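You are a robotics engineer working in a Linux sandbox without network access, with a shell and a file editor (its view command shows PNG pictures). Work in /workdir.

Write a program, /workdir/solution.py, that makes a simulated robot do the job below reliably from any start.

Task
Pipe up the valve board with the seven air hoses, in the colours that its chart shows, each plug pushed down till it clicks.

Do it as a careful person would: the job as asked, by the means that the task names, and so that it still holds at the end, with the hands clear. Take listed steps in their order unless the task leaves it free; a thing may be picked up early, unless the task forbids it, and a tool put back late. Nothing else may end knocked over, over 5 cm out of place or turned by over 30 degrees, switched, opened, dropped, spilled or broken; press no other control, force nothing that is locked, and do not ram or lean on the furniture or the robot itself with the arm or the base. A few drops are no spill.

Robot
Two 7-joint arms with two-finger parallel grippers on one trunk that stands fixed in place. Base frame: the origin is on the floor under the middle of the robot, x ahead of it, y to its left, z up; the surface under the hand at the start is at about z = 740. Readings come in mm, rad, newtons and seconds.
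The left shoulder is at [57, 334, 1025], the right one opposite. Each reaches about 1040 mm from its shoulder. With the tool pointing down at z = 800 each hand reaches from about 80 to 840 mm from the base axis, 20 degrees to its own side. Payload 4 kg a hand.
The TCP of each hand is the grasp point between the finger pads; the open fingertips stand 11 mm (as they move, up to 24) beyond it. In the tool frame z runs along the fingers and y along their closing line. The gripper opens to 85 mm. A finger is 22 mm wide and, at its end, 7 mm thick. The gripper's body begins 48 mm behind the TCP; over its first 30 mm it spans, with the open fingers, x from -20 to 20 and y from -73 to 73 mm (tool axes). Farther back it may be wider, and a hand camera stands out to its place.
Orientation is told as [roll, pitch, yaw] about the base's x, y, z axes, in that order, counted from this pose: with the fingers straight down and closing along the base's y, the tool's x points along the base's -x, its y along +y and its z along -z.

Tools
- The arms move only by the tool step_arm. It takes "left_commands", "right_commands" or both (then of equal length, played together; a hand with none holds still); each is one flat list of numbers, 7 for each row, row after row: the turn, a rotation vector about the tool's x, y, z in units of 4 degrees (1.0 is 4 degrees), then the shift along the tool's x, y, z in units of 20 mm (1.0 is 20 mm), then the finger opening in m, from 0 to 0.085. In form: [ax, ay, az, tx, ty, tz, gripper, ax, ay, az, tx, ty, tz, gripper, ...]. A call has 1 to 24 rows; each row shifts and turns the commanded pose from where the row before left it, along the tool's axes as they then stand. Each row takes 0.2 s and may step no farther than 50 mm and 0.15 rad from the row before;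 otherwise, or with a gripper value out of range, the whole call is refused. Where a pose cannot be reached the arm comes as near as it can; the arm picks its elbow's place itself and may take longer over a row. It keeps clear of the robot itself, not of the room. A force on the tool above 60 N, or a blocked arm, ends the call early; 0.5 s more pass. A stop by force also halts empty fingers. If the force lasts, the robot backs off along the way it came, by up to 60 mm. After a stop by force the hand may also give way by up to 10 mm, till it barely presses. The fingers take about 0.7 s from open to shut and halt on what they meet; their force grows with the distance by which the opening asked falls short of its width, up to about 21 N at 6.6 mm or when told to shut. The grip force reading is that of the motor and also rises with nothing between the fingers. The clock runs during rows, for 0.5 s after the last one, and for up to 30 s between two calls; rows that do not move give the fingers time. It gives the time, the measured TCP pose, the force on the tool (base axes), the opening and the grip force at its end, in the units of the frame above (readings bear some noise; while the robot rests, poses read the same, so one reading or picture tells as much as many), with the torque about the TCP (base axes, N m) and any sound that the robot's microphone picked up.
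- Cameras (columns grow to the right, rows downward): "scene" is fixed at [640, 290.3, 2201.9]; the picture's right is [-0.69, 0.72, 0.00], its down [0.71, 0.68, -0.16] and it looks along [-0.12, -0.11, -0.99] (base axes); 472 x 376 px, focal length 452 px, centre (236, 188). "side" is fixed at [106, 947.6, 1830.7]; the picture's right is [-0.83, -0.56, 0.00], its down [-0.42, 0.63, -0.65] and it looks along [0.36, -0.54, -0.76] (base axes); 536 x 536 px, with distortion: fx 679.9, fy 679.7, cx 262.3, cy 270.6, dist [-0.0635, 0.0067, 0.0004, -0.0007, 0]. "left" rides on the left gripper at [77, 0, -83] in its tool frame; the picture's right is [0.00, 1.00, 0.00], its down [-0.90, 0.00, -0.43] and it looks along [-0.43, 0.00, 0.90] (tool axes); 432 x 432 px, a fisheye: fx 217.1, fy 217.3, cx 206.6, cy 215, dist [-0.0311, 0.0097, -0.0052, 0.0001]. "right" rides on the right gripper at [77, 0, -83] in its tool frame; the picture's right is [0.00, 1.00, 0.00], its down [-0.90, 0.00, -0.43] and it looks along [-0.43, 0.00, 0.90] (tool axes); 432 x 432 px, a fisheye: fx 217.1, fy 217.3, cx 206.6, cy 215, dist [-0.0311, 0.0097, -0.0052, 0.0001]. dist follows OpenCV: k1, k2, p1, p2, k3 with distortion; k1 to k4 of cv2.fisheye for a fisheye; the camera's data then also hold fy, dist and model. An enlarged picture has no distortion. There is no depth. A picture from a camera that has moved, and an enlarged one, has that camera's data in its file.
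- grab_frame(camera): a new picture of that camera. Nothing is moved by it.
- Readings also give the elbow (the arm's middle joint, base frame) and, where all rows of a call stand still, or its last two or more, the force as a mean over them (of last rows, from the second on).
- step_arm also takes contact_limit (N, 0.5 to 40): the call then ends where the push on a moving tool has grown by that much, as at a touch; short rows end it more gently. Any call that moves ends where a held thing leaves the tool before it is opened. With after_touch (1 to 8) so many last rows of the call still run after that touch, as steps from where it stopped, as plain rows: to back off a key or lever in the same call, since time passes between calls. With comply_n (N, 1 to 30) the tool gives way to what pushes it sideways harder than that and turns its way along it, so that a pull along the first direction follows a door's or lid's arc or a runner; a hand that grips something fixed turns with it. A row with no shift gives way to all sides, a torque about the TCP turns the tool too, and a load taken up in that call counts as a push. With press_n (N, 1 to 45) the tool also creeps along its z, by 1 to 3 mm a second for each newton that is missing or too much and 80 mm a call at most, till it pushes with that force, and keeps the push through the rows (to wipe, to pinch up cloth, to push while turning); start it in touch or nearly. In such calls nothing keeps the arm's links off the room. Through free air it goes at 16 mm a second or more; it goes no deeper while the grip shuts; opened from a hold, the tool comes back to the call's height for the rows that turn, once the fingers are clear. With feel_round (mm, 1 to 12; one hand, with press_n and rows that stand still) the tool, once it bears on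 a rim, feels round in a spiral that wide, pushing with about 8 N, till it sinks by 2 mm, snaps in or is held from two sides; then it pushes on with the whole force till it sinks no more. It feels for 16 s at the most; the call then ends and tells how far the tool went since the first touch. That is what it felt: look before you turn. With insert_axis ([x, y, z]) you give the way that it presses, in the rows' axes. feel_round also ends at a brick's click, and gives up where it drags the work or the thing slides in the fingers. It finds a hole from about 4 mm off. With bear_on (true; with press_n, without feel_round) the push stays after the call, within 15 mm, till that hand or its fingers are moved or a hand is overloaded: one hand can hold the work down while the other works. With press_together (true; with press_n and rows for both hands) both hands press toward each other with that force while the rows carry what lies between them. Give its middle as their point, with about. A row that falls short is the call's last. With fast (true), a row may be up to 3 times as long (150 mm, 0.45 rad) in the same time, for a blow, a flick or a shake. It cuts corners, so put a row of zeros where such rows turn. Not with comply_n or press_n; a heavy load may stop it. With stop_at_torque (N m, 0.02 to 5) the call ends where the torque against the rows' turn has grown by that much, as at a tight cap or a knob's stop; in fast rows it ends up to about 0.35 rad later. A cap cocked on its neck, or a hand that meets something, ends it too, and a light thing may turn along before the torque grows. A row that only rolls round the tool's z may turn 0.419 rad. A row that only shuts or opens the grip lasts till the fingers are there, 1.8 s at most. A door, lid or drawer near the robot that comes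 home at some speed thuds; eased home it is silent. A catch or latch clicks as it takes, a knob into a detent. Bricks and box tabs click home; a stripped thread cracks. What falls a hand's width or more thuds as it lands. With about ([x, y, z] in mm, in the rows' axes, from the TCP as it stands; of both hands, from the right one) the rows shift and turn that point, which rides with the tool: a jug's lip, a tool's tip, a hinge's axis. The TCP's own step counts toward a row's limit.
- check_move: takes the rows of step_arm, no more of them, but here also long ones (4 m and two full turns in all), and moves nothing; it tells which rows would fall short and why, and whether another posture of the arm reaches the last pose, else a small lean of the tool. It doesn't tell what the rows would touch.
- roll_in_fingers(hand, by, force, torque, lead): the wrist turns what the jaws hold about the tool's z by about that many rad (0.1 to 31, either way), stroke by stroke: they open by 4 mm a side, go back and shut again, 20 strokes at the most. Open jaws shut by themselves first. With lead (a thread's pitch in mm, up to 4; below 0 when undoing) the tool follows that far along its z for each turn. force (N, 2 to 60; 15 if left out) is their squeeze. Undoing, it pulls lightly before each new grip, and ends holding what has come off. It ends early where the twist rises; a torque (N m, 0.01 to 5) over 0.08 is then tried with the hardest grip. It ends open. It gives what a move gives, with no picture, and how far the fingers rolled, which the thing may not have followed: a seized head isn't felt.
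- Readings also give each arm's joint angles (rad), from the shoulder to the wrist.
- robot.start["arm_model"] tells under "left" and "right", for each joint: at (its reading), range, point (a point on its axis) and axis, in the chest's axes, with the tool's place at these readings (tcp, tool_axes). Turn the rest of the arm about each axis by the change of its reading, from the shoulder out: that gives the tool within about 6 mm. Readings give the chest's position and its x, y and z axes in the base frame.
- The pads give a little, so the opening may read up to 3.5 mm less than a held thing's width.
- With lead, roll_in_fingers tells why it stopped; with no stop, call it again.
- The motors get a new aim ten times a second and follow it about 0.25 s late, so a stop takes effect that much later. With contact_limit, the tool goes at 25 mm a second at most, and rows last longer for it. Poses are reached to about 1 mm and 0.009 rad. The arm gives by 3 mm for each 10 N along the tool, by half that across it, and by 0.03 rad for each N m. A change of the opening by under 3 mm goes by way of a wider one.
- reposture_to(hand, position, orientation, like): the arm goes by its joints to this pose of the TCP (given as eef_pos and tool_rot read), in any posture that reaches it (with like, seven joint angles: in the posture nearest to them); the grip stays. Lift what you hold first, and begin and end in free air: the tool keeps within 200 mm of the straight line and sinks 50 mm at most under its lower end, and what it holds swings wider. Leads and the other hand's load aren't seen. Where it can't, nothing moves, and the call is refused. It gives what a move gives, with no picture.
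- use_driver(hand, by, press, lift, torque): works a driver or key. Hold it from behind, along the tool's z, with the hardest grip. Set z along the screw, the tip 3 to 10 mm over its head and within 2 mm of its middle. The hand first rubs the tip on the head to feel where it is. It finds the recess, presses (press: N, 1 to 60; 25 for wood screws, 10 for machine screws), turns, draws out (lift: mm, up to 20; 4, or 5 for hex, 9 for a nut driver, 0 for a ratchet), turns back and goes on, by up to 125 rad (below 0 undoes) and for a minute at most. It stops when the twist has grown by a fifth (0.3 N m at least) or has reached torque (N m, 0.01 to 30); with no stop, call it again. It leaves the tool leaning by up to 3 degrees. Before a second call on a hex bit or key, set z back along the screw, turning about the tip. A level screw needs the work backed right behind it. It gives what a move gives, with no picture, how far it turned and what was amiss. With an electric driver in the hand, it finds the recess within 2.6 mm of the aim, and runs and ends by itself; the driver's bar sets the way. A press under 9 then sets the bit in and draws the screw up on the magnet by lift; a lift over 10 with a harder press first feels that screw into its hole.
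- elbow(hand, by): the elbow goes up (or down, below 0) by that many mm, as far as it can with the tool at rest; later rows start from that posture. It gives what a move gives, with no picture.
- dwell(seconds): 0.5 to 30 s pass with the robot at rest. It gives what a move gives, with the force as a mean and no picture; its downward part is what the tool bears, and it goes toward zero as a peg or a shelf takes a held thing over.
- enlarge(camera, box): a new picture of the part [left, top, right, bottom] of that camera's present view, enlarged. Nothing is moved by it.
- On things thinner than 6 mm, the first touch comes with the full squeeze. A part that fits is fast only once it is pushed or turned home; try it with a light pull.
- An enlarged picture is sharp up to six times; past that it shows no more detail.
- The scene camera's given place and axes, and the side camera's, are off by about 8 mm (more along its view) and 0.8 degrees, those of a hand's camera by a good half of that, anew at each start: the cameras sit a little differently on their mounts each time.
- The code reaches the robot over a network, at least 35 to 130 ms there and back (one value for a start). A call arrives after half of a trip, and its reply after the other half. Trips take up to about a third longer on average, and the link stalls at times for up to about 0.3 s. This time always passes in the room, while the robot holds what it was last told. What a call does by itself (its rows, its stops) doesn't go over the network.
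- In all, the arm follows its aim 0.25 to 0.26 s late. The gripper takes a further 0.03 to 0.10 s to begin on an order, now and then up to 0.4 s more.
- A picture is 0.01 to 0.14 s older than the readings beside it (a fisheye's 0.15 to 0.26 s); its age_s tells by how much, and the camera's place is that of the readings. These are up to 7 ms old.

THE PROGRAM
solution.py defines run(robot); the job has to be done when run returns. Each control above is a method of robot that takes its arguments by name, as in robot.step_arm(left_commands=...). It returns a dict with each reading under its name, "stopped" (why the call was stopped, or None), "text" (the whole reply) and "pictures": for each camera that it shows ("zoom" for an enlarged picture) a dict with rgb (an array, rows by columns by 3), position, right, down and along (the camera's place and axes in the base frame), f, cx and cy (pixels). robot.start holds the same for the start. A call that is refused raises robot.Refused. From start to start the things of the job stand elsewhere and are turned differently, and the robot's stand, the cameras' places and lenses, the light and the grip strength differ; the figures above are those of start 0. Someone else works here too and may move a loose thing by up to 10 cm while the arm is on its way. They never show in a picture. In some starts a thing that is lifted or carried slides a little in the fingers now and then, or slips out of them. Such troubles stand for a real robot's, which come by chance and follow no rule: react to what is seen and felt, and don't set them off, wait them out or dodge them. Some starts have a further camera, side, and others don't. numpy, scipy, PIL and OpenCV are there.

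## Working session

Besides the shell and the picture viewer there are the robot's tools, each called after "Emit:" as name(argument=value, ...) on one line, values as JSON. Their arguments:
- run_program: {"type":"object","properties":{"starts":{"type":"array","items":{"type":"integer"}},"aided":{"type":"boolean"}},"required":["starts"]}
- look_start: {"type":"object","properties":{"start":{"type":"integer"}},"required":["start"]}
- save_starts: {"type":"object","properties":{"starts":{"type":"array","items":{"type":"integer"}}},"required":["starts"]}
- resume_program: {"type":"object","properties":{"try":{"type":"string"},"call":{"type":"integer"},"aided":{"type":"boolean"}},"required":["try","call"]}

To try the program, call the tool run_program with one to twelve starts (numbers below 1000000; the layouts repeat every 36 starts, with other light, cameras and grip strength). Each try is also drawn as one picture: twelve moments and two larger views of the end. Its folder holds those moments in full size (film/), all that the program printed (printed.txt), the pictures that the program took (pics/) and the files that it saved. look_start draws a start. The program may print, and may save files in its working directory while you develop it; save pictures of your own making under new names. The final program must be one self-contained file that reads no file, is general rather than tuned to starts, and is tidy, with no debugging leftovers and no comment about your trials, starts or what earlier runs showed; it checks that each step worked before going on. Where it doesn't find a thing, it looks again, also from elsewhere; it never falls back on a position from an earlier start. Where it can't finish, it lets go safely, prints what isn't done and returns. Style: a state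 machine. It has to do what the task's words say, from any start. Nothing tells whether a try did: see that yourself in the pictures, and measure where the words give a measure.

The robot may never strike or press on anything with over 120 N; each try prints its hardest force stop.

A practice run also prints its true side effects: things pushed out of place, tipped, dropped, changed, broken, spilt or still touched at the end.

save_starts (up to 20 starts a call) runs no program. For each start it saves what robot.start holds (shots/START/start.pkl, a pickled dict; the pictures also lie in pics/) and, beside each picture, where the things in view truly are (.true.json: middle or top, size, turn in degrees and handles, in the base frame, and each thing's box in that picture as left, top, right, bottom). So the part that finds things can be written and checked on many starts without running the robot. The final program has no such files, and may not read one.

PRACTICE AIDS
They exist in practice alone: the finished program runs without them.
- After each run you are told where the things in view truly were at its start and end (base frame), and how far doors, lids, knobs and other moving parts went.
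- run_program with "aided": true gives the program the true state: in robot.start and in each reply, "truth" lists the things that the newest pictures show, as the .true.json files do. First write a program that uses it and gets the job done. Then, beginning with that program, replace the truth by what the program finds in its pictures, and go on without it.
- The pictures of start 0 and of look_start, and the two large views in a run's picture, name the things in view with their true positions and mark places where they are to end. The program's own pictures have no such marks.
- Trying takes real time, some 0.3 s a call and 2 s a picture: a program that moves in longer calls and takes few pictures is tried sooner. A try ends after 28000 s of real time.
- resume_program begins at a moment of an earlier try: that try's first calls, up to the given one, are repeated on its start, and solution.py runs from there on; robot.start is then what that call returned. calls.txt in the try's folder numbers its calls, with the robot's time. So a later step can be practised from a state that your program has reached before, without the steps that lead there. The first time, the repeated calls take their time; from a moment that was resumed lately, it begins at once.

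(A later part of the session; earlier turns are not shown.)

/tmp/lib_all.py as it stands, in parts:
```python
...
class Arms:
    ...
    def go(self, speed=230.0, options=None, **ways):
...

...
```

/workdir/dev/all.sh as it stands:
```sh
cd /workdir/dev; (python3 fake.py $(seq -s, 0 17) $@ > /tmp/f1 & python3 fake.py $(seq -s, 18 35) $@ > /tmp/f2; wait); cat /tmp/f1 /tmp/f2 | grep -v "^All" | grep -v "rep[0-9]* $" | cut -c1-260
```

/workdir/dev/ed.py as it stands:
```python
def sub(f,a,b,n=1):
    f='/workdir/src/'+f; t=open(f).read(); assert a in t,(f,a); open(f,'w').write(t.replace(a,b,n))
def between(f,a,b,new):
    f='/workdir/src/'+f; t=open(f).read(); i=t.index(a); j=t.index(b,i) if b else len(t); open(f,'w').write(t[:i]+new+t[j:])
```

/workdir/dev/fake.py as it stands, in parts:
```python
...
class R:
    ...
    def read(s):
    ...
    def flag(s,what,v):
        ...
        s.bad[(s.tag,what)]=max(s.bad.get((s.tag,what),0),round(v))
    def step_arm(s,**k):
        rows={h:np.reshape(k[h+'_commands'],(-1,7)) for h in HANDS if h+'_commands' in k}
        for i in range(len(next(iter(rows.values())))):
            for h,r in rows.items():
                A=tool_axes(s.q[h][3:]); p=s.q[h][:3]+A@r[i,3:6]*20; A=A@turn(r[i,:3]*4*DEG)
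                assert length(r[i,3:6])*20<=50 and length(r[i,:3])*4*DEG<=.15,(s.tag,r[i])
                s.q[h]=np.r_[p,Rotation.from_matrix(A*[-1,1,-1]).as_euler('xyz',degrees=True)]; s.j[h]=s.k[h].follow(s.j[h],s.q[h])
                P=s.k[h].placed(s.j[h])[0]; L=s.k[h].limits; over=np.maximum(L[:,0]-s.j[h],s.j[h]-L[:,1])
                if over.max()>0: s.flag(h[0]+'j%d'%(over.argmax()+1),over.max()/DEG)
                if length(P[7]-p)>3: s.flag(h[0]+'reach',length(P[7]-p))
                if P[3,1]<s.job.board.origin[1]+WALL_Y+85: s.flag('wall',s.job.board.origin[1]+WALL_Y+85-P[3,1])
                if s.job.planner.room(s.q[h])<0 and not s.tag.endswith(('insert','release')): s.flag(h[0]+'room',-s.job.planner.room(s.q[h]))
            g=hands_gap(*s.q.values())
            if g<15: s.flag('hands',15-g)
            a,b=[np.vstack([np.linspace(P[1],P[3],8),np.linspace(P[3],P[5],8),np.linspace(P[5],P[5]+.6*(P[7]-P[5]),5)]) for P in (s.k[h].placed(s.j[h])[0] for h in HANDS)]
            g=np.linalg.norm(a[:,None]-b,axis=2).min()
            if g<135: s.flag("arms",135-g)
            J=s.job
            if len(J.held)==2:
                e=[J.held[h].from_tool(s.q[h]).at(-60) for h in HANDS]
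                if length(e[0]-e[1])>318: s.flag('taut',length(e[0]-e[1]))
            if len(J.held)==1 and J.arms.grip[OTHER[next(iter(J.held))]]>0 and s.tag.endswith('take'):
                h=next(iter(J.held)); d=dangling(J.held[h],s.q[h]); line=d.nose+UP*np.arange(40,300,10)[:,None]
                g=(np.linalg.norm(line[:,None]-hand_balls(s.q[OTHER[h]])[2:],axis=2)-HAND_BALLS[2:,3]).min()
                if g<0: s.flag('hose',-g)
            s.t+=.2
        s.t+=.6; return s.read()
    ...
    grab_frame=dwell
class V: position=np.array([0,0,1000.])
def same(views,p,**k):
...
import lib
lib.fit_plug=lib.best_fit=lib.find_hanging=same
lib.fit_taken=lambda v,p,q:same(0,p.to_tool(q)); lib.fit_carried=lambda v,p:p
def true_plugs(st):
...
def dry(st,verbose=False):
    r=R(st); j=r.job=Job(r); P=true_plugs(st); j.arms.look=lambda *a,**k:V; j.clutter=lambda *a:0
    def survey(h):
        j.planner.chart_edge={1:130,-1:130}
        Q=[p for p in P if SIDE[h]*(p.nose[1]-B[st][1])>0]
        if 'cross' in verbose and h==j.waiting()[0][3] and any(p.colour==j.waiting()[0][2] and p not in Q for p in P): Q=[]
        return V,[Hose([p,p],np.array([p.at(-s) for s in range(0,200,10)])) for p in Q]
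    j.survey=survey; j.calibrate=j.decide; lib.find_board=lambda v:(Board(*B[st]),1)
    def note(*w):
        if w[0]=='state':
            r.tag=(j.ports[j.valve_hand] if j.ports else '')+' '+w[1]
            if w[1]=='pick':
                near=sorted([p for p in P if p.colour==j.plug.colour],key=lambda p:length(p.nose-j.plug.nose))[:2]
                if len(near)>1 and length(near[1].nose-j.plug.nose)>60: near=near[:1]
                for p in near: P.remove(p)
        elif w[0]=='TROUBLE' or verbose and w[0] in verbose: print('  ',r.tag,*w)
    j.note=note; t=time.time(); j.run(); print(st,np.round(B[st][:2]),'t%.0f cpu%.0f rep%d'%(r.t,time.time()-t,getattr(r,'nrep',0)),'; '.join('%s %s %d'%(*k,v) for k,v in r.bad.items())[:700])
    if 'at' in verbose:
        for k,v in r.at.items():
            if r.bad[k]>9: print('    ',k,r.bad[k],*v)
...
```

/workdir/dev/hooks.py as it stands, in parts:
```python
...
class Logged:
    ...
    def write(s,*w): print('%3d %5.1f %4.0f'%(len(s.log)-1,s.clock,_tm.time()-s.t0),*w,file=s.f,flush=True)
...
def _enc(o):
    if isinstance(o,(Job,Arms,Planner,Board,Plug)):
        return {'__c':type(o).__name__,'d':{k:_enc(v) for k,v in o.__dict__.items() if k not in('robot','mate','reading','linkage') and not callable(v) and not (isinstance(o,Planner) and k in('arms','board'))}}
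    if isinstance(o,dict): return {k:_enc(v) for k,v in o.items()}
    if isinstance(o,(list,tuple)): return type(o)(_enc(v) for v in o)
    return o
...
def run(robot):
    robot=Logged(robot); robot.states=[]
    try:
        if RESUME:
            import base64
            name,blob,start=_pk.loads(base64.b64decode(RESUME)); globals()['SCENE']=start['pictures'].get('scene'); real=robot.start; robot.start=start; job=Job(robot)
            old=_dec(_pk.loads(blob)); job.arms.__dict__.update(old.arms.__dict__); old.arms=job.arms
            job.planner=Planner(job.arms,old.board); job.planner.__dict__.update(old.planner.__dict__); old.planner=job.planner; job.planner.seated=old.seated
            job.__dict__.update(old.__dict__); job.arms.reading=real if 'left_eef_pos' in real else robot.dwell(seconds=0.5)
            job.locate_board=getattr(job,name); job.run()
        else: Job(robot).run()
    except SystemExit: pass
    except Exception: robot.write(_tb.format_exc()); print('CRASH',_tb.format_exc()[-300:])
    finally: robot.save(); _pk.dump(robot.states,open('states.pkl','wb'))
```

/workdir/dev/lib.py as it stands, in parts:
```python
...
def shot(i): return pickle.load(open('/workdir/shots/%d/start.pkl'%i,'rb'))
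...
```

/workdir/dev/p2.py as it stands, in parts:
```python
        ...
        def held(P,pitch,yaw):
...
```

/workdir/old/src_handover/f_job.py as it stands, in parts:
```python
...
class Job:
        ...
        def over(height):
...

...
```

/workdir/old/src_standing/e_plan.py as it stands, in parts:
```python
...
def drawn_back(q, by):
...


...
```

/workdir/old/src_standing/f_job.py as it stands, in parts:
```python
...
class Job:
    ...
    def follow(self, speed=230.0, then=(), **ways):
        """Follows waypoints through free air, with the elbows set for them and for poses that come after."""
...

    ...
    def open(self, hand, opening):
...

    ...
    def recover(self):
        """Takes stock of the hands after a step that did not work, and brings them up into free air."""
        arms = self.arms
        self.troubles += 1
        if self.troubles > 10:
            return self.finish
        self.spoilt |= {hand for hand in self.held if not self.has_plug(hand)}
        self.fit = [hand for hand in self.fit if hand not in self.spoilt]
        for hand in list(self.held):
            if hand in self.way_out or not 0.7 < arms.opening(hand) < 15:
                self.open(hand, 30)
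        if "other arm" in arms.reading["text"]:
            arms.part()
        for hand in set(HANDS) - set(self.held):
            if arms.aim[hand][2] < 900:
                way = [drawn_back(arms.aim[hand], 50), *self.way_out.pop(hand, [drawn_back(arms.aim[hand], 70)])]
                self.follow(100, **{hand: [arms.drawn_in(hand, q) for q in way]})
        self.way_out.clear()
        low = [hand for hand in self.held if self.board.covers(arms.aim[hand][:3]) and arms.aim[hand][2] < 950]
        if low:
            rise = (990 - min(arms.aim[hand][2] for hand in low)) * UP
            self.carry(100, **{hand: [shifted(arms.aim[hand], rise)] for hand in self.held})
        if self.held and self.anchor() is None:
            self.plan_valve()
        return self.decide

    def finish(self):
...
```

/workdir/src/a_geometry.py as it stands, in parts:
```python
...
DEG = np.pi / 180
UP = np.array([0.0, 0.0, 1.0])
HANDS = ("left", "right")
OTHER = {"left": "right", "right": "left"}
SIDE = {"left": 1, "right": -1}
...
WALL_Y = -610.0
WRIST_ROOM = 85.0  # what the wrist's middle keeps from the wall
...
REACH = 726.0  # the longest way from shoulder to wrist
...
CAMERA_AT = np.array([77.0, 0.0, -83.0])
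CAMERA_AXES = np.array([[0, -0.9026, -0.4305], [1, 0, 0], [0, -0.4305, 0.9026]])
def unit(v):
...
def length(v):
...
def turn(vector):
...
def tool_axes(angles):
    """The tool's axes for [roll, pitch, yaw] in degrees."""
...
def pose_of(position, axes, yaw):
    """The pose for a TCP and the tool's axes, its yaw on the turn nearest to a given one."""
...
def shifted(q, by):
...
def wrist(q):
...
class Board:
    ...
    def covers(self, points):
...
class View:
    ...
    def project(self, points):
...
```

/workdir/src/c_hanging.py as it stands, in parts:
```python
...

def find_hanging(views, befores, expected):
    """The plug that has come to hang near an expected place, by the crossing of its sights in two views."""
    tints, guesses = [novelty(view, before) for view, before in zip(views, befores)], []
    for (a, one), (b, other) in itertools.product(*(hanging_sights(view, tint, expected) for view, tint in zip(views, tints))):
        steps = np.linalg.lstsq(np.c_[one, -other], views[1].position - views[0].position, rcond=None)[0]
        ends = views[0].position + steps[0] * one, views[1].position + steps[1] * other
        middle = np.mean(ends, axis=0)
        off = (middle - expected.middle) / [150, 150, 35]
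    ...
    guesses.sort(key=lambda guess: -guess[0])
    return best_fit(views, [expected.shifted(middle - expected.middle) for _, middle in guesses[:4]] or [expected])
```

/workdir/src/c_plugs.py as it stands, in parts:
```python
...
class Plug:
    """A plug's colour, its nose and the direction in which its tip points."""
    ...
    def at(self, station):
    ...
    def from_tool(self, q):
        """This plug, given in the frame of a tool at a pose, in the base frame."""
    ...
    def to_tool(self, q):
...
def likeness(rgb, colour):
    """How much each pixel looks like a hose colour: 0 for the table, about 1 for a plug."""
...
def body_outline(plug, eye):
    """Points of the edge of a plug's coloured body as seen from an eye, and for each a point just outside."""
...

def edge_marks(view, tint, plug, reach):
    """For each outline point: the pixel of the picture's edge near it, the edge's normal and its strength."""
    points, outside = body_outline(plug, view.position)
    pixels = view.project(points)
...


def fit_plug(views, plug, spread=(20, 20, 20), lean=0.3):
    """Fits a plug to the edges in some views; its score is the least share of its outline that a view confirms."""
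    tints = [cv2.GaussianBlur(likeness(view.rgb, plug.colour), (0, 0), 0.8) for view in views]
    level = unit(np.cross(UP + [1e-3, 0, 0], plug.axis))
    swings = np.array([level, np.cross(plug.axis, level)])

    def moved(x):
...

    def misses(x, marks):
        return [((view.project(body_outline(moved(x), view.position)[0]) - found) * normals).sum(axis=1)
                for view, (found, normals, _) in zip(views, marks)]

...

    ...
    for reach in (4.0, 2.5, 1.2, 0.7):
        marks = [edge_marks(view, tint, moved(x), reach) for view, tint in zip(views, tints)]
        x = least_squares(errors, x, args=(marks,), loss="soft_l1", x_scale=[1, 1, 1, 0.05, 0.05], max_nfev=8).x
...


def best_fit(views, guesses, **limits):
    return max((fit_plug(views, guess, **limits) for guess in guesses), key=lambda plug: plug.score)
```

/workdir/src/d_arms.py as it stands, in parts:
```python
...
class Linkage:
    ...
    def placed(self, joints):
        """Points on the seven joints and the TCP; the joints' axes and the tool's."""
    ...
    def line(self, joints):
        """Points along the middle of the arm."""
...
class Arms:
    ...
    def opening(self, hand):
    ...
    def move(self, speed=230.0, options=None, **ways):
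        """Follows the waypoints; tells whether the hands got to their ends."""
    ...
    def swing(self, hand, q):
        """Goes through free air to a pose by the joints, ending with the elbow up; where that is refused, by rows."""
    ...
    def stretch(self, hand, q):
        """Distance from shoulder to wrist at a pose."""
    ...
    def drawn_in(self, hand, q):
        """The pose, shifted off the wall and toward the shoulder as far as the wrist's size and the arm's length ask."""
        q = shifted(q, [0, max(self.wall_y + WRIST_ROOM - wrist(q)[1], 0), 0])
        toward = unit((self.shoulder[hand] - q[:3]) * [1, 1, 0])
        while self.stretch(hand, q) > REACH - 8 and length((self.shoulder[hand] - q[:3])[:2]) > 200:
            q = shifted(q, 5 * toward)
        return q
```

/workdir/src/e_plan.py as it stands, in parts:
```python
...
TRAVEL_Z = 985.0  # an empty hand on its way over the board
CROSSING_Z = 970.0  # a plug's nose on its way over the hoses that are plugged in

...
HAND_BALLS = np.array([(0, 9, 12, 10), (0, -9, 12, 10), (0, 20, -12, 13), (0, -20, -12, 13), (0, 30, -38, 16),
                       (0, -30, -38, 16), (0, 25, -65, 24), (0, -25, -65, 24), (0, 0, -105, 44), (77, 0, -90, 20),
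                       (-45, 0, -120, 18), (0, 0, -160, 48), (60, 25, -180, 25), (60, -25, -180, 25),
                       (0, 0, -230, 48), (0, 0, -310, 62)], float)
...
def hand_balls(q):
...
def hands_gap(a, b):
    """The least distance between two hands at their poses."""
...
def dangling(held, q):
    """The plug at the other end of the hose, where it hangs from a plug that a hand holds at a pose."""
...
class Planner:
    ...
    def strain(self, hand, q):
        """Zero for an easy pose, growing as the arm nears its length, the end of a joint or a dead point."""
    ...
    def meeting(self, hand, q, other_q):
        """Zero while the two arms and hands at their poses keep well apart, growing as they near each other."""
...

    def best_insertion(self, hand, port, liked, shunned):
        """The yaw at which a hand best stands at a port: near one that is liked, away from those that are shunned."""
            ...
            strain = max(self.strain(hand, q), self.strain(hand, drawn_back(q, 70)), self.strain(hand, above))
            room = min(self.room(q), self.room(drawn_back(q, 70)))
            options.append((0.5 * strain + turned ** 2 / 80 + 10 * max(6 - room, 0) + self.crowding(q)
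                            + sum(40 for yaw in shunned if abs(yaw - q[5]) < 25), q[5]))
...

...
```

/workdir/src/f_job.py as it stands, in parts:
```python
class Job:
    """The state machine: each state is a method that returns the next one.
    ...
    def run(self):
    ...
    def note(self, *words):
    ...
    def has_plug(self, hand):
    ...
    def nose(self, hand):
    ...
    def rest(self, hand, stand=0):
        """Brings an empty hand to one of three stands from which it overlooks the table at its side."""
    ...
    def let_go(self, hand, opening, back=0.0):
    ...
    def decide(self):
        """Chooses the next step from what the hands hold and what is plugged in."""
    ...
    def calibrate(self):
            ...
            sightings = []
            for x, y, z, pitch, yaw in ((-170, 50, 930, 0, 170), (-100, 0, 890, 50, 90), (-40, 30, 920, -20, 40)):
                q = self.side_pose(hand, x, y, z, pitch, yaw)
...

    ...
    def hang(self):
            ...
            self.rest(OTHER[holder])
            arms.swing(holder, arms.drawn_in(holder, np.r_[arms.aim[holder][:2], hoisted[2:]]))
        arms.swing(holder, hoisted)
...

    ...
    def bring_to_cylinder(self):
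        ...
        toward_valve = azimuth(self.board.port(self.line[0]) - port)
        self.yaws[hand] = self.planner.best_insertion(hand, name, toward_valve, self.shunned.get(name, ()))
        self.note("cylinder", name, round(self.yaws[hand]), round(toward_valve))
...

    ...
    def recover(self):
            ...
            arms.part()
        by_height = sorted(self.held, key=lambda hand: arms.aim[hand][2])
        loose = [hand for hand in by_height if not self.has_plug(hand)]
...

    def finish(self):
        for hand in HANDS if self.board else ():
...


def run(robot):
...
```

```bash
cd /workdir; cat > /tmp/e.py <<'E'
from ed import *
between('f_job.py','''        by_height = sorted(self.held''','    def finish','''        for hand in list(self.held):
            if not 0.7 < arms.opening(hand) < 15:
                self.let_go(hand, 45, back=60)
        self.fit = [hand for hand in self.fit if self.has_plug(hand)]
        for hand in set(HANDS) - set(self.held):
            if arms.aim[hand][2] < TRAVEL_Z - 20:
                arms.go(100, **{hand: arms.drawn_in(hand, drawn_back(arms.aim[hand], 50))})
        heights = sorted(arms.aim[hand][2] for hand in self.held)
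        rise = max((least - z for least, z in zip((TRAVEL_Z, HANGING_Z), heights)), default=0)
        rise = min(rise, HANGING_Z - max(heights, default=0))
        if rise > 20:
            arms.move(100, **{hand: arms.drawn_in(hand, shifted(arms.aim[hand], rise * UP)) for hand in self.held})
        first_miss = self.failed in (self.enter, self.push_home) and len(self.shunned[self.line[self.anchored]]) % 2
        if len(self.held) == 2 and not first_miss:
            self.let_go(min(HANDS, key=lambda hand: (self.has_plug(hand), arms.aim[hand][2])), 45, back=60)
        return self.decide

''')
sub('e_plan.py','CROSSING_Z =','''HANGING_Z = 1270.0  # a hand from which a hose hangs clear of the board
CROSSING_Z =''')
E
PYTHONPATH=$PYTHONPATH:dev python3 /tmp/e.py
python3 - <<'E'
t=open('/workdir/dev/fake.py').read()
i=t.index('    def step_arm'); j=t.index('class V:')
t=t[:i]+'''    def check(s,moved,swing=False):
        J=s.job
        for h in moved:
            P=s.k[h].placed(s.j[h])[0]; over=np.maximum(LIM[:,0]-s.j[h],s.j[h]-LIM[:,1])
            if over.max()>0: s.flag(h[0]+'j%d'%(over.argmax()+1),over.max()/DEG)
            if length(P[7]-s.q[h][:3])>3: s.flag(h[0]+'reach',length(P[7]-s.q[h][:3]))
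            if not J.board: continue
            w=J.board.origin[1]+WALL_Y
            if P[3,1]<w+85: s.flag('elbowwall',w+85-P[3,1])
            if P[5,1]<w+72: s.flag('wristwall',w+72-P[5,1])
            room=J.planner.room(s.q[h])
            if room<(15 if swing else 0) and not s.tag.endswith(('enter','push_home','release')): s.flag(h[0]+('sroom' if swing else 'room'),15*swing-room)
            if swing and J.seated:
                b=hand_balls(s.q[h]); low=(b[:,2]-HAND_BALLS[:,3])[J.board.covers(b)].min(initial=2000)
                if low<915: s.flag(h[0]+'low',915-low)
            if abs(s.j[h][2])>1.2: s.flag(h[0]+'j3',abs(s.j[h][2])/DEG)
        g=hands_gap(*s.q.values())
        if g<25: s.flag('hands',25-g)
        a,b=[s.k[h].line(s.j[h]) for h in HANDS]
        g=np.linalg.norm(a[:,None]-b,axis=2).min()
        if g<170: s.flag("arms",170-g)
        if len(J.held)==2 and s.tag.endswith(('places','valve')):
            e=[J.held[h].from_tool(s.q[h]).at(-60) for h in HANDS]
            if length(e[0]-e[1])>318: s.flag('taut',length(e[0]-e[1]))
        if len(J.held)==1 and s.tag.endswith(('take','hang')):
            h=next(iter(J.held)); d=dangling(J.held[h],s.q[h]); line=d.nose+UP*np.arange(0,300,10)[:,None]
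            g=(np.linalg.norm(line[:,None]-hand_balls(s.q[OTHER[h]]),axis=2)-HAND_BALLS[:,3]).min()
            if g<35: s.flag('hose',35-g)
            if J.board.covers(d.nose) and d.nose[2]<935 and J.seated: s.flag('drag',935-d.nose[2])
    def step_arm(s,**k):
        rows={h:np.reshape(k[h+'_commands'],(-1,7)) for h in HANDS if h+'_commands' in k}
        for i in range(len(next(iter(rows.values())))):
            for h,r in rows.items():
                A=tool_axes(s.q[h][3:]); p=s.q[h][:3]+A@r[i,3:6]*20; A=A@turn(r[i,:3]*4*DEG)
                assert length(r[i,3:6])*20<=50 and length(r[i,:3])*4*DEG<=.15,(s.tag,r[i])
                s.q[h]=pose_of(p,A,s.q[h][5]); s.j[h]=s.k[h].follow(s.j[h],s.q[h])
            s.check(rows); s.t+=.2
        s.t+=.6; return s.read()
    def reposture_to(s,hand,position,orientation,like):
        a,b,p0,p1=s.j[hand],np.array(like),s.q[hand][:3],np.array(position); d=np.abs(b-a).max(); s.t+=.8+d/.35; s.nrep=getattr(s,'nrep',0)+1
        for u in np.linspace(0,1,int(d/.1)+2)[1:]:
            s.j[hand]=a+u*(b-a); P,A=s.k[hand].placed(s.j[hand]); s.q[hand]=pose_of(P[7],A[7:].T,s.q[hand][5]); s.check([hand],True)
            off=np.linalg.norm(np.linspace(p0,p1,30)-P[7],axis=1).min()
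            if off>170: s.flag(hand[0]+'dev',off)
            if P[7,2]<min(p0[2],p1[2])-35: s.flag(hand[0]+'sink',min(p0[2],p1[2])-P[7,2])
        return s.read()
    def dwell(s,**k): s.t+=k.get('seconds',0); return s.read()
    grab_frame=dwell
LIM=np.array(shot(0)['arm_model']['left']['range'])
'''+t[j:]
t=t.replace("lib.fit_plug=lib.best_fit=lib.find_hanging=same\nlib.fit_taken=lambda v,p,q:same(0,p.to_tool(q)); lib.fit_carried=lambda v,p:p","lib.fit_plug=lib.best_fit=same; lib.find_hanging=lambda v,b,e:same(0,e); lib.novelty=lambda a,b:np.zeros(1)\nlib.fit_carried=lambda v,p:same(0,p); lib.find_hole=lambda *a:1")
t=t.replace("j.calibrate=j.decide; lib.find_board","lib.fit_board_and_mount=lambda s,b:(b,(CAMERA_AT,CAMERA_AXES),0); lib.find_board")
t=t.replace("        j.planner.chart_edge={1:130,-1:130}\n","        j.planner.chart_edge={1:130,-1:130}; j.rest(h,j.troubles)\n")
t=t.replace("(j.ports[j.valve_hand] if j.ports else '')","(j.line[0] if j.line else '')")
open('/workdir/dev/fake.py','w').write(t)
E
cd dev; python3 fake.py 0,1,2,7 at 2>&1 | cut -c1-420 | head -60
```

```text
All seven hoses are plugged in.
0 [696. 112.] t750 cpu4 rep52  calibrate lsink 37; 2A hang lj6 16; 1B hang lj6 15; 1A hang lj6 14; P hang lj6 17
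     (' calibrate', 'lsink') 37 [571. 137. 853.  -8.  18.  52.] [ 566. -278.  985.    0.   -5.  -90.] [ 345.  288. 1332.] [ 271. -303. 1388.]
     ('2A hang', 'lj6') 16 [ 436.  370. 1411.   -0.   55.  100.] [ 566. -278.  985.    0.   -5.  -90.] [ 198.  458. 1401.] [ 271. -303. 1388.]
     ('1B hang', 'lj6') 15 [ 443.  363. 1411.   -0.   55.  100.] [ 566. -278.  985.    0.   -5.  -90.] [ 201.  455. 1401.] [ 271. -303. 1388.]
     ('1A hang', 'lj6') 14 [ 455.  352. 1411.   -0.   55.  100.] [ 566. -278.  985.    0.   -5.  -90.] [ 209.  453. 1399.] [ 271. -303. 1388.]
     ('P hang', 'lj6') 17 [ 432.  380. 1411.   -0.   55.  100.] [ 566. -278.  985.    0.   -5.  -90.] [ 199.  465. 1398.] [ 271. -303. 1388.]
All seven hoses are plugged in.
1 [752. 112.] t766 cpu4 rep52  locate_board lj3 78;  calibrate lsink 36; 2A hang lj6 12; 1B hang lj6 15; 1A hang lj6 13; P hang lj6 14; 3B hang wristwall 37; 3B hang rsroom 43
     (' locate_board', 'lj3') 78 [ 463.  295. 1074.    1.    0.   -6.] [ 438. -138. 1053.    0.    0.    0.] [ 169.  182. 1404.] [ 202. -337. 1421.]
     (' calibrate', 'lsink') 36 [ 636.  132.  854.  -10.   18. -307.] [ 622. -278.  985.    0.   -5.  -90.] [ 377.  286. 1297.] [ 318. -300. 1356.]
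     ('2A hang', 'lj6') 12 [ 469.  340. 1411.   -0.   55. -260.] [ 622. -278.  985.    0.   -5.  -90.] [ 220.  452. 1395.] [ 318. -300. 1356.]
     ('1B hang', 'lj6') 15 [ 453.  362. 1411.   -0.   55. -260.] [ 622. -278.  985.    0.   -5.  -90.] [ 213.  462. 1394.] [ 318. -300. 1356.]
     ('1A hang', 'lj6') 13 [ 460.  349. 1411.   -0.   55. -260.] [ 622. -278.  985.    0.   -5.  -90.] [ 214.  454. 1396.] [ 318. -300. 1356.]
     ('P hang', 'lj6') 14 [ 454.  359. 1411.   -0.   55. -260.] [ 622. -278.  985.    0.   -5.  -90.] [ 212.  459. 1395.] [ 318. -300. 1356.]
     ('3B hang', 'wristwall') 37 [ 622.  502.  985.   -0.   -5. -270.] [ 527. -214. 1412.    0.   55. -100.] [ 321.  403. 1347.] [ 244. -394. 1398.]
     ('3B hang', 'rsroom') 43 [ 622.  502.  985.   -0.   -5. -270.] [ 527. -214. 1412.    0.   55. -100.] [ 321.  403. 1347.] [ 244. -394. 1398.]
All seven hoses are plugged in.
2 [700.  64.] t747 cpu4 rep52  calibrate lsink 35; 2A hang lj6 8; 1B hang lj6 11; 1A hang lj6 13; 3A hang rsroom 2; P hang lj6 8
     (' calibrate', 'lsink') 35 [579.  90. 855. -10.  15.  46.] [ 570. -326.  985.    0.   -5.  -90.] [ 345.  259. 1326.] [ 271. -323. 1389.]
     ('1B hang', 'lj6') 11 [ 472.  329. 1411.   -0.   55.  100.] [ 570. -326.  985.    0.   -5.  -90.] [ 217.  443. 1398.] [ 271. -323. 1389.]
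     ('1A hang', 'lj6') 13 [ 458.  351. 1411.   -0.   55.  100.] [ 570. -326.  985.    0.   -5.  -90.] [ 212.  454. 1397.] [ 271. -323. 1389.]
All seven hoses are plugged in.
7 [596.  56.] t746 cpu4 rep52  calibrate lsink 37; 2A hang lj6 11; 1B hang lj6 10; 1A hang lj6 13; P hang lj6 12
     (' calibrate', 'lsink') 37 [458.  93. 853.  -8.  16.  43.] [ 466. -334.  985.    0.   -5.  -90.] [ 286.  260. 1373.] [ 182. -328. 1427.]
     ('2A hang', 'lj6') 11 [ 450.  325. 1411.   -0.   55.  100.] [ 466. -334.  985.    0.   -5.  -90.] [ 190.  429. 1413.] [ 182. -328. 1427.]
     ('1B hang', 'lj6') 10 [ 475.  321. 1411.   -0.   55.  100.] [ 466. -334.  985.    0.   -5.  -90.] [ 217.  439. 1400.] [ 182. -328. 1427.]
     ('1A hang', 'lj6') 13 [ 459.  346. 1411.   -0.   55.  100.] [ 466. -334.  985.    0.   -5.  -90.] [ 211.  450. 1399.] [ 182. -328. 1427.]
     ('P hang', 'lj6') 12 [ 368.  297. 1411.   -0.   55.  100.] [ 466. -334.  985.    0.   -5.  -90.] [ 106.  375. 1441.] [ 182. -328. 1427.]
```

```bash
cd /workdir; cat > /tmp/e.py <<'E'
from ed import *
between('d_arms.py','''        q = shifted(q, [0, max(self.wall_y''',None,'''        toward = unit((self.shoulder[hand] - q[:3]) * [1, 1, 0])
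        for step in range(0, 400, 5):
            nearer = shifted(q, step * toward)
            nearer[1] += max(self.wall_y + WRIST_ROOM - wrist(nearer)[1], 0)
            if self.stretch(hand, nearer) < REACH - 8 or length((self.shoulder[hand] - nearer[:3])[:2]) < 200:
                break
        return nearer
''')
sub('e_plan.py','    def best_insertion','''    def best_hoist(self, hand, q):
        """An easy pose like a given one, turned a little or nearer to the robot, to lift a hose straight up to."""
        options = []
        for turned, back, inward in itertools.product((0, 15, 30, 45, 60), (0, 50, 100, 150), (0, 30, 60)):
            other = self.arms.drawn_in(hand, q + [-back, -SIDE[hand] * inward, 0, 0, 0, SIDE[hand] * turned])
            options.append((self.strain(hand, other) + 0.5 * turned + length((other - q)[:2] * [0.5, 1.5]), other))
        return min(options, key=lambda option: option[0])[1]

    def best_insertion''')
sub('f_job.py','arms.swing(holder, arms.drawn_in(holder, np.r_[arms.aim[holder][:2], hoisted[2:]]))','arms.swing(holder, self.planner.best_hoist(holder, np.r_[arms.aim[holder][:2], hoisted[2:]]))')
sub('f_job.py','(-100, 0, 890, 50, 90), (-40, 30, 920, -20, 40)','(-100, 0, 895, 50, 90), (-40, 30, 930, -20, 40)')
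E
PYTHONPATH=$PYTHONPATH:dev python3 /tmp/e.py; bash dev/all.sh | sed 's/ *calibrate .sink 3[0-9];\?//g' | grep -v "rep[0-9]* *$"; echo; bash dev/all.sh cross | sed 's/ *calibrate .sink 3[0-9];\?//g' | grep -v "rep[0-9]* *$" | head -20
```

```text
1 [752. 112.] t759 cpu4 rep52  locate_board lj3 78
3 [656. -88.] t744 cpu4 rep52  locate_board rj3 69
8 [596. -32.] t741 cpu4 rep52  locate_board rj3 71
16 [644. -88.] t741 cpu8 rep52  locate_board rj3 77
18 [700.  68.] t748 cpu4 rep53  locate_board lj3 81;  locate_board ldev 180
21 [656. -84.] t744 cpu4 rep52  locate_board rj3 74
32 [596.   8.] t743 cpu4 rep52  locate_board lj3 80;  release arms 1
33 [604. -44.] t743 cpu4 rep52  locate_board rj3 77

0 [696. 112.] t759 cpu6 rep52 1B change_places elbowwall 4
1 [752. 112.] t759 cpu7 rep52  locate_board lj3 78
3 [656. -88.] t743 cpu8 rep52  locate_board rj3 69;  release hands 0;  release arms 17
4 [604. -40.] t745 cpu7 rep53  release hands 0;  release arms 20
5 [604.  12.] t739 cpu5 rep52  release arms 2
8 [596. -32.] t741 cpu5 rep52  locate_board rj3 71;  release hands 0;  release arms 21
12 [652. -84.] t756 cpu4 rep52  release hands 0;  release arms 17
16 [644. -88.] t756 cpu4 rep52  locate_board rj3 77; 2A bring_to_cylinder arms 15; 2A bring_to_cylinder hands 14; 2A enter hands 5; 2A enter arms 3;  release hands 37;  release arms 43
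18 [700.  68.] t763 cpu5 rep53  locate_board lj3 81;  locate_board ldev 180
19 [604.  12.] t742 cpu5 rep52  release arms 2
21 [656. -84.] t744 cpu7 rep52  locate_board rj3 74;  release hands 0;  release arms 17
23 [596. -44.] t742 cpu8 rep52  release hands 0;  release arms 19
24 [600. -44.] t742 cpu8 rep52  release hands 0;  release arms 19
25 [604. -92.] t741 cpu5 rep52 2A bring_to_cylinder arms 15; 2A bring_to_cylinder hands 14; 2A enter hands 5; 2A enter arms 4;  release hands 37;  release arms 41
27 [608. -36.] t742 cpu4 rep52  release hands 0;  release arms 21
31 [604. -44.] t742 cpu4 rep53  release hands 0;  release arms 19
32 [596.   8.] t743 cpu4 rep52  locate_board lj3 80;  release arms 1
33 [604. -44.] t743 cpu4 rep52  locate_board rj3 77;  release hands 0;  release arms 19
```

```bash
cd /workdir/dev; python3 fake.py 16,3 cross at cylinder line 2>&1 | cut -c1-220 | head -50
```

```text
   2B bring_to_valve line 2B right -270 -10 [-115.   96.  190.]
   2B bring_to_cylinder cylinder RAM BACK -3 -33
   3A bring_to_valve line 3A right -270 -25 [-115.   96.  190.]
   3A bring_to_cylinder cylinder CLAMP OUT -9 11
   2A bring_to_valve line 2A left 280 -5 [-77. -64. 225.]
   2A bring_to_cylinder cylinder RAM OUT -59 -39
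   3B bring_to_valve line 3B right -270 -25 [-146.  122.  150.]
   3B bring_to_cylinder cylinder CLAMP BACK -8 -8
   1B bring_to_valve line 1B left 280 10 [-77. -64. 225.]
   1B bring_to_cylinder cylinder SLIDE BACK -14 26
   1A bring_to_valve line 1A left 270 10 [-77. -64. 225.]
   1A bring_to_cylinder cylinder SLIDE OUT 0 50
   P bring_to_valve line P left 270 10 [-115.  -96.  190.]
   P bring_to_cylinder cylinder AIR 0 0
All seven hoses are plugged in.
16 [644. -88.] t756 cpu5 rep52  locate_board rj3 77; 2A bring_to_cylinder arms 15; 2A bring_to_cylinder hands 14; 2A enter hands 5; 2A enter arms 3;  release hands 37;  release arms 43
     (' locate_board', 'rj3') 77 [ 452.   84. 1077.    0.    0.    0.] [ 470. -284. 1027.   -1.    2.   -5.] [ 211.  284. 1415.] [ 244. -487. 1369.]
     ('2A bring_to_cylinder', 'arms') 15 [514. 302. 985.  -0.  -5.  90.] [540.   0. 982.  -0. -30. -59.] [ 225.  316. 1411.] [ 235.  -78. 1313.]
     ('2A bring_to_cylinder', 'hands') 14 [514. 302. 985.  -0.  -5.  90.] [540.   0. 887.  -0. -30. -59.] [ 225.  316. 1411.] [ 246.  -56. 1285.]
     (' release', 'hands') 37 [514. 302. 985.  -0.  -5.  90.] [516.  40. 893.  -0. -30. -59.] [ 225.  316. 1411.] [ 234.  -39. 1275.]
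     (' release', 'arms') 43 [514. 302. 985.  -0.  -5.  90.] [514.  43. 985.  -0. -30. -59.] [ 225.  316. 1411.] [ 226.  -56. 1297.]
   2B bring_to_valve line 2B right -270 -10 [-115.   96.  190.]
   2B bring_to_cylinder cylinder RAM BACK -3 -33
   3A bring_to_valve line 3A right -270 -25 [-115.   96.  190.]
   3A bring_to_cylinder cylinder CLAMP OUT -9 11
   2A bring_to_valve line 2A left 280 -5 [-77. -64. 225.]
   2A bring_to_cylinder cylinder RAM OUT -49 -39
   3B bring_to_valve line 3B right -270 -25 [-146.  122.  150.]
   3B bring_to_cylinder cylinder CLAMP BACK -8 -8
   1B bring_to_valve line 1B left 280 10 [-77. -64. 225.]
   1B bring_to_cylinder cylinder SLIDE BACK -14 26
   1A bring_to_valve line 1A left 280 10 [-77. -64. 225.]
   1A bring_to_cylinder cylinder SLIDE OUT 10 50
   P bring_to_valve line P left 270 10 [-115.  -96.  190.]
   P bring_to_cylinder cylinder AIR 0 0
All seven hoses are plugged in.
3 [656. -88.] t743 cpu5 rep52  locate_board rj3 69;  release hands 0;  release arms 17
     (' locate_board', 'rj3') 69 [ 533.  109. 1000.    0.   -0.    0.] [ 478. -275. 1036.   -0.    1.   -6.] [ 298.  309. 1372.] [ 237. -462. 1383.]
     (' release', 'arms') 17 [526. 302. 985.  -0.  -5.  90.] [518.  37. 985.   0. -30. -49.] [ 236.  315. 1407.] [ 210.  -73. 1323.]
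```

```bash
cd /workdir; cat > /tmp/e.py <<'E'
from ed import *
sub('e_plan.py','def best_insertion(self, hand, port, liked, shunned):','def best_insertion(self, hand, port, liked, shunned, other_q=None):')
sub('e_plan.py','''            room = min(self.room(q), self.room(drawn_back(q, 70)))
''','''            strain += 0 if other_q is None else self.meeting(hand, drawn_back(above, 40), other_q)
            room = min(self.room(q), self.room(drawn_back(q, 70)))
''')
sub('f_job.py','toward_valve, self.shunned.get(name, ()))','toward_valve, self.shunned.get(name, ()), self.arms.aim[OTHER[hand]])')
# the fit takes its pictures and its outline from the caller
sub('c_plugs.py','def edge_marks(view, tint, plug, reach):','def edge_marks(view, tint, outline, plug, reach):')
sub('c_plugs.py','points, outside = body_outline(plug, view.position)','points, outside = outline(plug, view.position)')
sub('c_plugs.py','def fit_plug(views, plug, spread=(20, 20, 20), lean=0.3):','def fit_plug(views, tints, outline, plug, spread=(20, 20, 20), lean=0.3):')
sub('c_plugs.py','''    tints = [cv2.GaussianBlur(likeness(view.rgb, plug.colour), (0, 0), 0.8) for view in views]
    level =''','''    level =''')
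sub('c_plugs.py','view.project(body_outline(moved(x)','view.project(outline(moved(x)')
sub('c_plugs.py','edge_marks(view, tint, moved(x), reach)','edge_marks(view, tint, outline, moved(x), reach)')
between('c_plugs.py','def best_fit',None,'''def fit_lying(views, guesses, **limits):
    """The best fit of a plug's coloured body, starting from each of some guesses."""
    tints = [cv2.GaussianBlur(likeness(view.rgb, guesses[0].colour), (0, 0), 0.8) for view in views]
    return max((fit_plug(views, tints, body_outline, guess, **limits) for guess in guesses), key=lambda plug: plug.score)
''')
sub('f_job.py','best_fit(','fit_lying(',2)
sub('c_hanging.py','''    return best_fit(views, [expected.shifted(middle - expected.middle) for _, middle in guesses[:4]] or [expected])
''','''    guesses = [expected.shifted(middle - expected.middle) for _, middle in guesses[:4]] or [expected]
    return max((fit_plug(views, tints, silhouette, guess) for guess in guesses), key=lambda plug: plug.score)
''')
sub('c_hanging.py','def find_hanging','''def silhouette(plug, eye):
    """Points of the edge of a whole plug as seen from an eye behind it, and for each a point just outside."""
    near = unit(np.cross(np.cross(plug.axis, eye - plug.nose), plug.axis))
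    sides = [(s, 3.5) for s in (5, 7, 9)] + [(s, 6.2) for s in np.linspace(-2.5, -25.5, 9)] + [(-34, 3.5)]
    marks = [(s, 0, sign * r, 0, sign) for s, r in sides for sign in (-1, 1)]
    marks += [(11.6, np.sqrt(3.1 ** 2 - y ** 2), y, 1, 0) for y in (-1.6, -0.8, 0, 0.8, 1.6)]
    marks += [(s, way * np.sqrt(6.1 ** 2 - y ** 2), y, way, 0.1 * y) for s, way in ((0, 1), (-28, -1)) for y in (-5, -4.5, 4.5, 5)]
    marks, frame = np.array(marks), np.array([plug.axis, near, np.cross(plug.axis, near)])
    points = plug.nose + marks[:, :3] @ frame
    return points, points + marks[:, 3:] @ frame[::2]


def find_hanging''')
E
PYTHONPATH=$PYTHONPATH:dev python3 /tmp/e.py; sed -i 's/lib.fit_plug=lib.best_fit=same/lib.fit_lying=same/' dev/fake.py
sed -i "s/k not in('robot','mate','reading','linkage')/k not in('robot','mate','reading','linkage','view','hose')/; s/job.planner=Planner(job.arms,old.board);/job.planner=Planner(job.arms,old.board,old.seated);/; s/job.locate_board=getattr(job,name); job.run()/job.run(getattr(job,name))/" dev/hooks.py
python3 - <<'E'
t=open('/workdir/dev/hooks.py').read()
t=t.replace("job.run(getattr(job,name))","first=[getattr(job,name)]; dec=job.decide\n            def decide(): return first.pop() if first else dec()\n            job.decide=decide; job.run()")
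open('/workdir/dev/hooks.py','w').write(t)
E
cat > dev/x6.py <<'E'

# aided: falls back on the truth for the hanging plug, and stops after some lines
LINES=3
_fh=find_hanging; _J=[]
def find_hanging(views,befores,expected):
    p=_fh(views,befores,expected); R=_J[0].robot
    T=[t for t in R.truth or () if t['name']==p.colour+' hose plug' and 880<t['centre'][2]<1050]
    if T:
        c=np.array(min(T,key=lambda t:length(t['centre']-expected.middle))['centre'])
        if p.score<0.5 or length(c-p.at(-11.5))>4:
            _J[0].note('taker sees','WRONG',p); p=Plug(p.colour,c-11.5*UP,-UP,0.99)
    return p
_fp=Job.find_plug
def find_plug(self):
    _J[:]=[self]
    if len(self.seated)>=2*LINES: raise SystemExit
    return _fp(self)
Job.find_plug=find_plug
E
bash dev/all.sh cross | sed 's/ *calibrate .sink 3[0-9];\?//g' | grep -v "rep[0-9]* *$" | head; ./build.sh "" "" x6
```

```text
0 [696. 112.] t759 cpu9 rep52 1B change_places elbowwall 4
1 [752. 112.] t759 cpu5 rep52  locate_board lj3 78
3 [656. -88.] t743 cpu7 rep52  locate_board rj3 69
8 [596. -32.] t741 cpu4 rep52  locate_board rj3 71
16 [644. -88.] t756 cpu7 rep52  locate_board rj3 77
18 [700.  68.] t763 cpu8 rep53  locate_board lj3 81;  locate_board ldev 180
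21 [656. -84.] t744 cpu6 rep52  locate_board rj3 74
32 [596.   8.] t743 cpu5 rep52  locate_board lj3 80
33 [604. -44.] t743 cpu5 rep52  locate_board rj3 77
1711 solution.py
```

Emit:
run_program(starts=[2,0,25], aided=true)

```text
start 2: the program ran to its end; ended at 606 s after 474 calls; force stops 0; side effects: none; picture: runs/031_start2/film.png
truly, at the start (base frame, mm): red air hose middle [480.0, 415.0, 744.0]; red hose plug middle [425.0, 314.0, 746.0], turned 160.0 degrees; red hose plug middle [466.0, 305.0, 746.0], turned 161.0 degrees; blue air hose middle [532.0, 409.0, 744.0]; blue hose plug middle [514.0, 298.0, 746.0], turned -4.0 degrees; blue hose plug middle [551.0, 298.0, 746.0], turned -2.0 degrees; blue air hose middle [602.0, -318.0, 743.0]; blue hose plug middle [585.0, -205.0, 746.0], turned 178.0 degrees; blue hose plug middle [625.0, -207.0, 746.0], turned -2.0 degrees; blue air hose middle [777.0, 453.0, 743.0]; blue hose plug middle [713.0, 359.0, 746.0], turned 155.0 degrees; blue hose plug middle [750.0, 343.0, 746.0], turned -24.0 degrees; white air hose middle [476.0, -300.0, 743.0]; white hose plug middle [461.0, -187.0, 746.0], turned 177.0 degrees; white hose plug middle [501.0, -189.0, 746.0], turned 177.0 degrees; white air hose middle [619.0, 425.0, 743.0]
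truly, at the end (base frame, mm): red air hose middle [550.0, 332.0, 743.0]; red hose plug middle [439.0, 335.0, 748.0], turned 162.0 degrees; red hose plug middle [448.0, 293.0, 747.0], turned -89.0 degrees; blue air hose middle [701.0, 138.0, 845.0]; blue hose plug middle [704.0, 60.0, 800.0], turned 104.0 degrees; blue hose plug middle [605.0, 140.0, 810.0], turned 76.0 degrees; blue air hose middle [602.0, -318.0, 743.0]; blue hose plug middle [585.0, -205.0, 746.0], turned 178.0 degrees; blue hose plug middle [625.0, -207.0, 746.0], turned -2.0 degrees; blue air hose middle [777.0, 453.0, 743.0]; blue hose plug middle [713.0, 359.0, 746.0], turned 155.0 degrees; blue hose plug middle [750.0, 343.0, 746.0], turned -24.0 degrees; white air hose middle [635.0, 113.0, 855.0]; white hose plug middle [519.0, 140.0, 810.0], turned 121.0 degrees; white hose plug middle [704.0, 20.0, 800.0], turned -5.0 degrees; white air hose middle [561.0, 378.0, 745.0]
Trouble in grip_hanging: the plug does not sit well in the fingers
Trouble in take: no plug is seen to hang at the station
Trouble in take: no plug is seen to hang at the station
Trouble in take: no plug is seen to hang at the station
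Trouble in take: no plug is seen to hang at the station
Trouble in lay_down: a hand was stopped on its way: out of reach
Trouble in lay_down: a hand was stopped on its way: out of reach
Trouble in lay_down: a hand was stopped on its way: out of reach
Trouble in lay_down: a hand was stopped on its way: out of reach
Trouble in lay_down: a hand was stopped on its way: out of reach
Trouble in lay_down: a hand was stopped on its way: out of reach
Trouble in lay_down: a hand was stopped on its way: out of reach
Trouble in lay_down: a hand was stopped on its way: out of reach
Trouble in lay_down: a hand was stopped on its way: out of reach
Trouble in lay_down: a hand was stopped on its way: out of reach
Trouble in lay_down: a hand was stopped on its way: out of reach
The left hand could not be drawn clear: a hand was stopped on its way: out of reach
Not plugged in: 1B, SLIDE BACK, 1A, SLIDE OUT, 3A, CLAMP OUT, P, AIR, 3B, CLAMP BACK

start 0: the program ran to its end; ended at 607 s after 495 calls; force stops 0; side effects: none; picture: runs/031_start0/film.png
truly, at the start (base frame, mm): red air hose middle [450.0, 495.0, 743.0]; red hose plug middle [413.0, 388.0, 746.0], turned 170.0 degrees; red hose plug middle [452.0, 381.0, 746.0], turned -9.0 degrees; blue air hose middle [527.0, 491.0, 743.0]; blue hose plug middle [537.0, 378.0, 746.0], turned -165.0 degrees; blue hose plug middle [575.0, 389.0, 746.0], turned 16.0 degrees; blue air hose middle [585.0, -247.0, 743.0]; blue hose plug middle [593.0, -133.0, 746.0], turned 165.0 degrees; blue hose plug middle [632.0, -143.0, 746.0], turned -14.0 degrees; blue air hose middle [786.0, 474.0, 743.0]; blue hose plug middle [761.0, 363.0, 746.0], turned 177.0 degrees; blue hose plug middle [800.0, 361.0, 746.0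], turned -2.0 degrees; white air hose middle [510.0, -247.0, 743.0]; white hose plug middle [486.0, -136.0, 746.0], turned -178.0 degrees; white hose plug middle [526.0, -134.0, 746.0], turned -178.0 degrees; white air hose middle [628.0, 518.0, 743.0]
truly, at the end (base frame, mm): red air hose middle [450.0, 495.0, 743.0]; red hose plug middle [413.0, 388.0, 746.0], turned 170.0 degrees; red hose plug middle [452.0, 381.0, 746.0], turned -9.0 degrees; blue air hose middle [631.0, 120.0, 825.0]; blue hose plug middle [604.0, 190.0, 810.0], turned 82.0 degrees; blue hose plug middle [704.0, 110.0, 800.0], turned -176.0 degrees; blue air hose middle [585.0, -247.0, 743.0]; blue hose plug middle [593.0, -133.0, 746.0], turned 165.0 degrees; blue hose plug middle [632.0, -143.0, 746.0], turned -14.0 degrees; blue air hose middle [786.0, 474.0, 743.0]; blue hose plug middle [761.0, 363.0, 746.0], turned 177.0 degrees; blue hose plug middle [800.0, 361.0, 746.0], turned -2.0 degrees; white air hose middle [638.0, 175.0, 857.0]; white hose plug middle [704.0, 70.0, 800.0], turned 79.0 degrees; white hose plug middle [519.0, 191.0, 810.0], turned 102.0 degrees; white air hose middle [592.0, 361.0, 743.0]
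Trouble in grip_hanging: the left hand has no plug in its fingers
Trouble in grip_hanging: the plug does not sit well in the fingers
Trouble in take: no plug is seen to hang at the station
Trouble in take: no plug is seen to hang at the station
Trouble in take: no plug is seen to hang at the station
Trouble in take: no plug is seen to hang at the station
Trouble in lay_down: a hand was stopped on its way: out of reach
Trouble in lay_down: a hand was stopped on its way: out of reach
Trouble in lay_down: a hand was stopped on its way: out of reach
Trouble in lay_down: a hand was stopped on its way: out of reach
Trouble in lay_down: a hand was stopped on its way: out of reach
Trouble in lay_down: a hand was stopped on its way: out of reach
Trouble in lay_down: a hand was stopped on its way: out of reach
Trouble in lay_down: a hand was stopped on its way: out of reach
Trouble in lay_down: a hand was stopped on its way: out of reach
Trouble in lay_down: a hand was stopped on its way: out of reach
Trouble in lay_down: a hand was stopped on its way: out of reach
The left hand could not be drawn clear: a hand was stopped on its way: out of reach
Not plugged in: 1B, SLIDE BACK, 1A, SLIDE OUT, 3A, CLAMP OUT, P, AIR, 3B, CLAMP BACK

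start 25: the program ran to its end; ended at 475 s after 396 calls; force stops 0; side effects: none; picture: runs/031_start25/film.png
truly, at the start (base frame, mm): red air hose middle [410.0, 266.0, 743.0]; red hose plug middle [366.0, 163.0, 746.0], turned -14.0 degrees; red hose plug middle [404.0, 152.0, 746.0], turned -11.0 degrees; blue air hose middle [472.0, 312.0, 743.0]; blue hose plug middle [447.0, 201.0, 746.0], turned -1.0 degrees; blue hose plug middle [487.0, 200.0, 746.0], turned 177.0 degrees; blue air hose middle [487.0, -446.0, 743.0]; blue hose plug middle [501.0, -333.0, 746.0], turned 162.0 degrees; blue hose plug middle [539.0, -345.0, 746.0], turned -17.0 degrees; blue air hose middle [646.0, 294.0, 743.0]; blue hose plug middle [615.0, 185.0, 746.0], turned 174.0 degrees; blue hose plug middle [655.0, 181.0, 746.0], turned -5.0 degrees; white air hose middle [367.0, -444.0, 743.0]; white hose plug middle [342.0, -333.0, 746.0], turned -178.0 degrees; white hose plug middle [382.0, -331.0, 746.0], turned -178.0 degrees; white air hose middle [575.0, 298.0, 743.0]
truly, at the end (base frame, mm): red air hose middle [410.0, 267.0, 743.0]; red hose plug middle [365.0, 163.0, 747.0], turned 167.0 degrees; red hose plug middle [405.0, 152.0, 746.0], turned -12.0 degrees; blue air hose middle [575.0, -58.0, 904.0]; blue hose plug middle [604.0, -89.0, 800.0], turned 80.0 degrees; blue hose plug middle [505.0, -10.0, 810.0], turned 58.0 degrees; blue air hose middle [487.0, -446.0, 743.0]; blue hose plug middle [501.0, -333.0, 746.0], turned 162.0 degrees; blue hose plug middle [539.0, -345.0, 746.0], turned -17.0 degrees; blue air hose middle [646.0, 294.0, 743.0]; blue hose plug middle [615.0, 185.0, 746.0], turned 174.0 degrees; blue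 hose plug middle [655.0, 181.0, 746.0], turned -5.0 degrees; white air hose middle [367.0, -444.0, 743.0]; white hose plug middle [342.0, -333.0, 746.0], turned -178.0 degrees; white hose plug middle [382.0, -331.0, 746.0], turned -178.0 degrees; white air hose middle [575.0, 298.0, 743.0]
Trouble in take: no plug is seen to hang at the station
Trouble in take: no plug is seen to hang at the station
Trouble in take: no plug is seen to hang at the station
Trouble in take: no plug is seen to hang at the station
Trouble in take: no plug is seen to hang at the station
Trouble in take: no plug is seen to hang at the station
Trouble in take: no plug is seen to hang at the station
Trouble in lay_down: a hand was stopped on its way: out of reach
Trouble in lay_down: a hand was stopped on its way: out of reach
Trouble in lay_down: a hand was stopped on its way: out of reach
Trouble in lay_down: a hand was stopped on its way: out of reach
Trouble in lay_down: a hand was stopped on its way: out of reach
Trouble in lay_down: a hand was stopped on its way: out of reach
Trouble in lay_down: a hand was stopped on its way: out of reach
Trouble in lay_down: a hand was stopped on its way: out of reach
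The left hand could not be drawn clear: a hand was stopped on its way: out of reach
Not plugged in: 2B, RAM BACK, 1B, SLIDE BACK, 1A, SLIDE OUT, 3A, CLAMP OUT, P, AIR, 3B, CLAMP BACK
```

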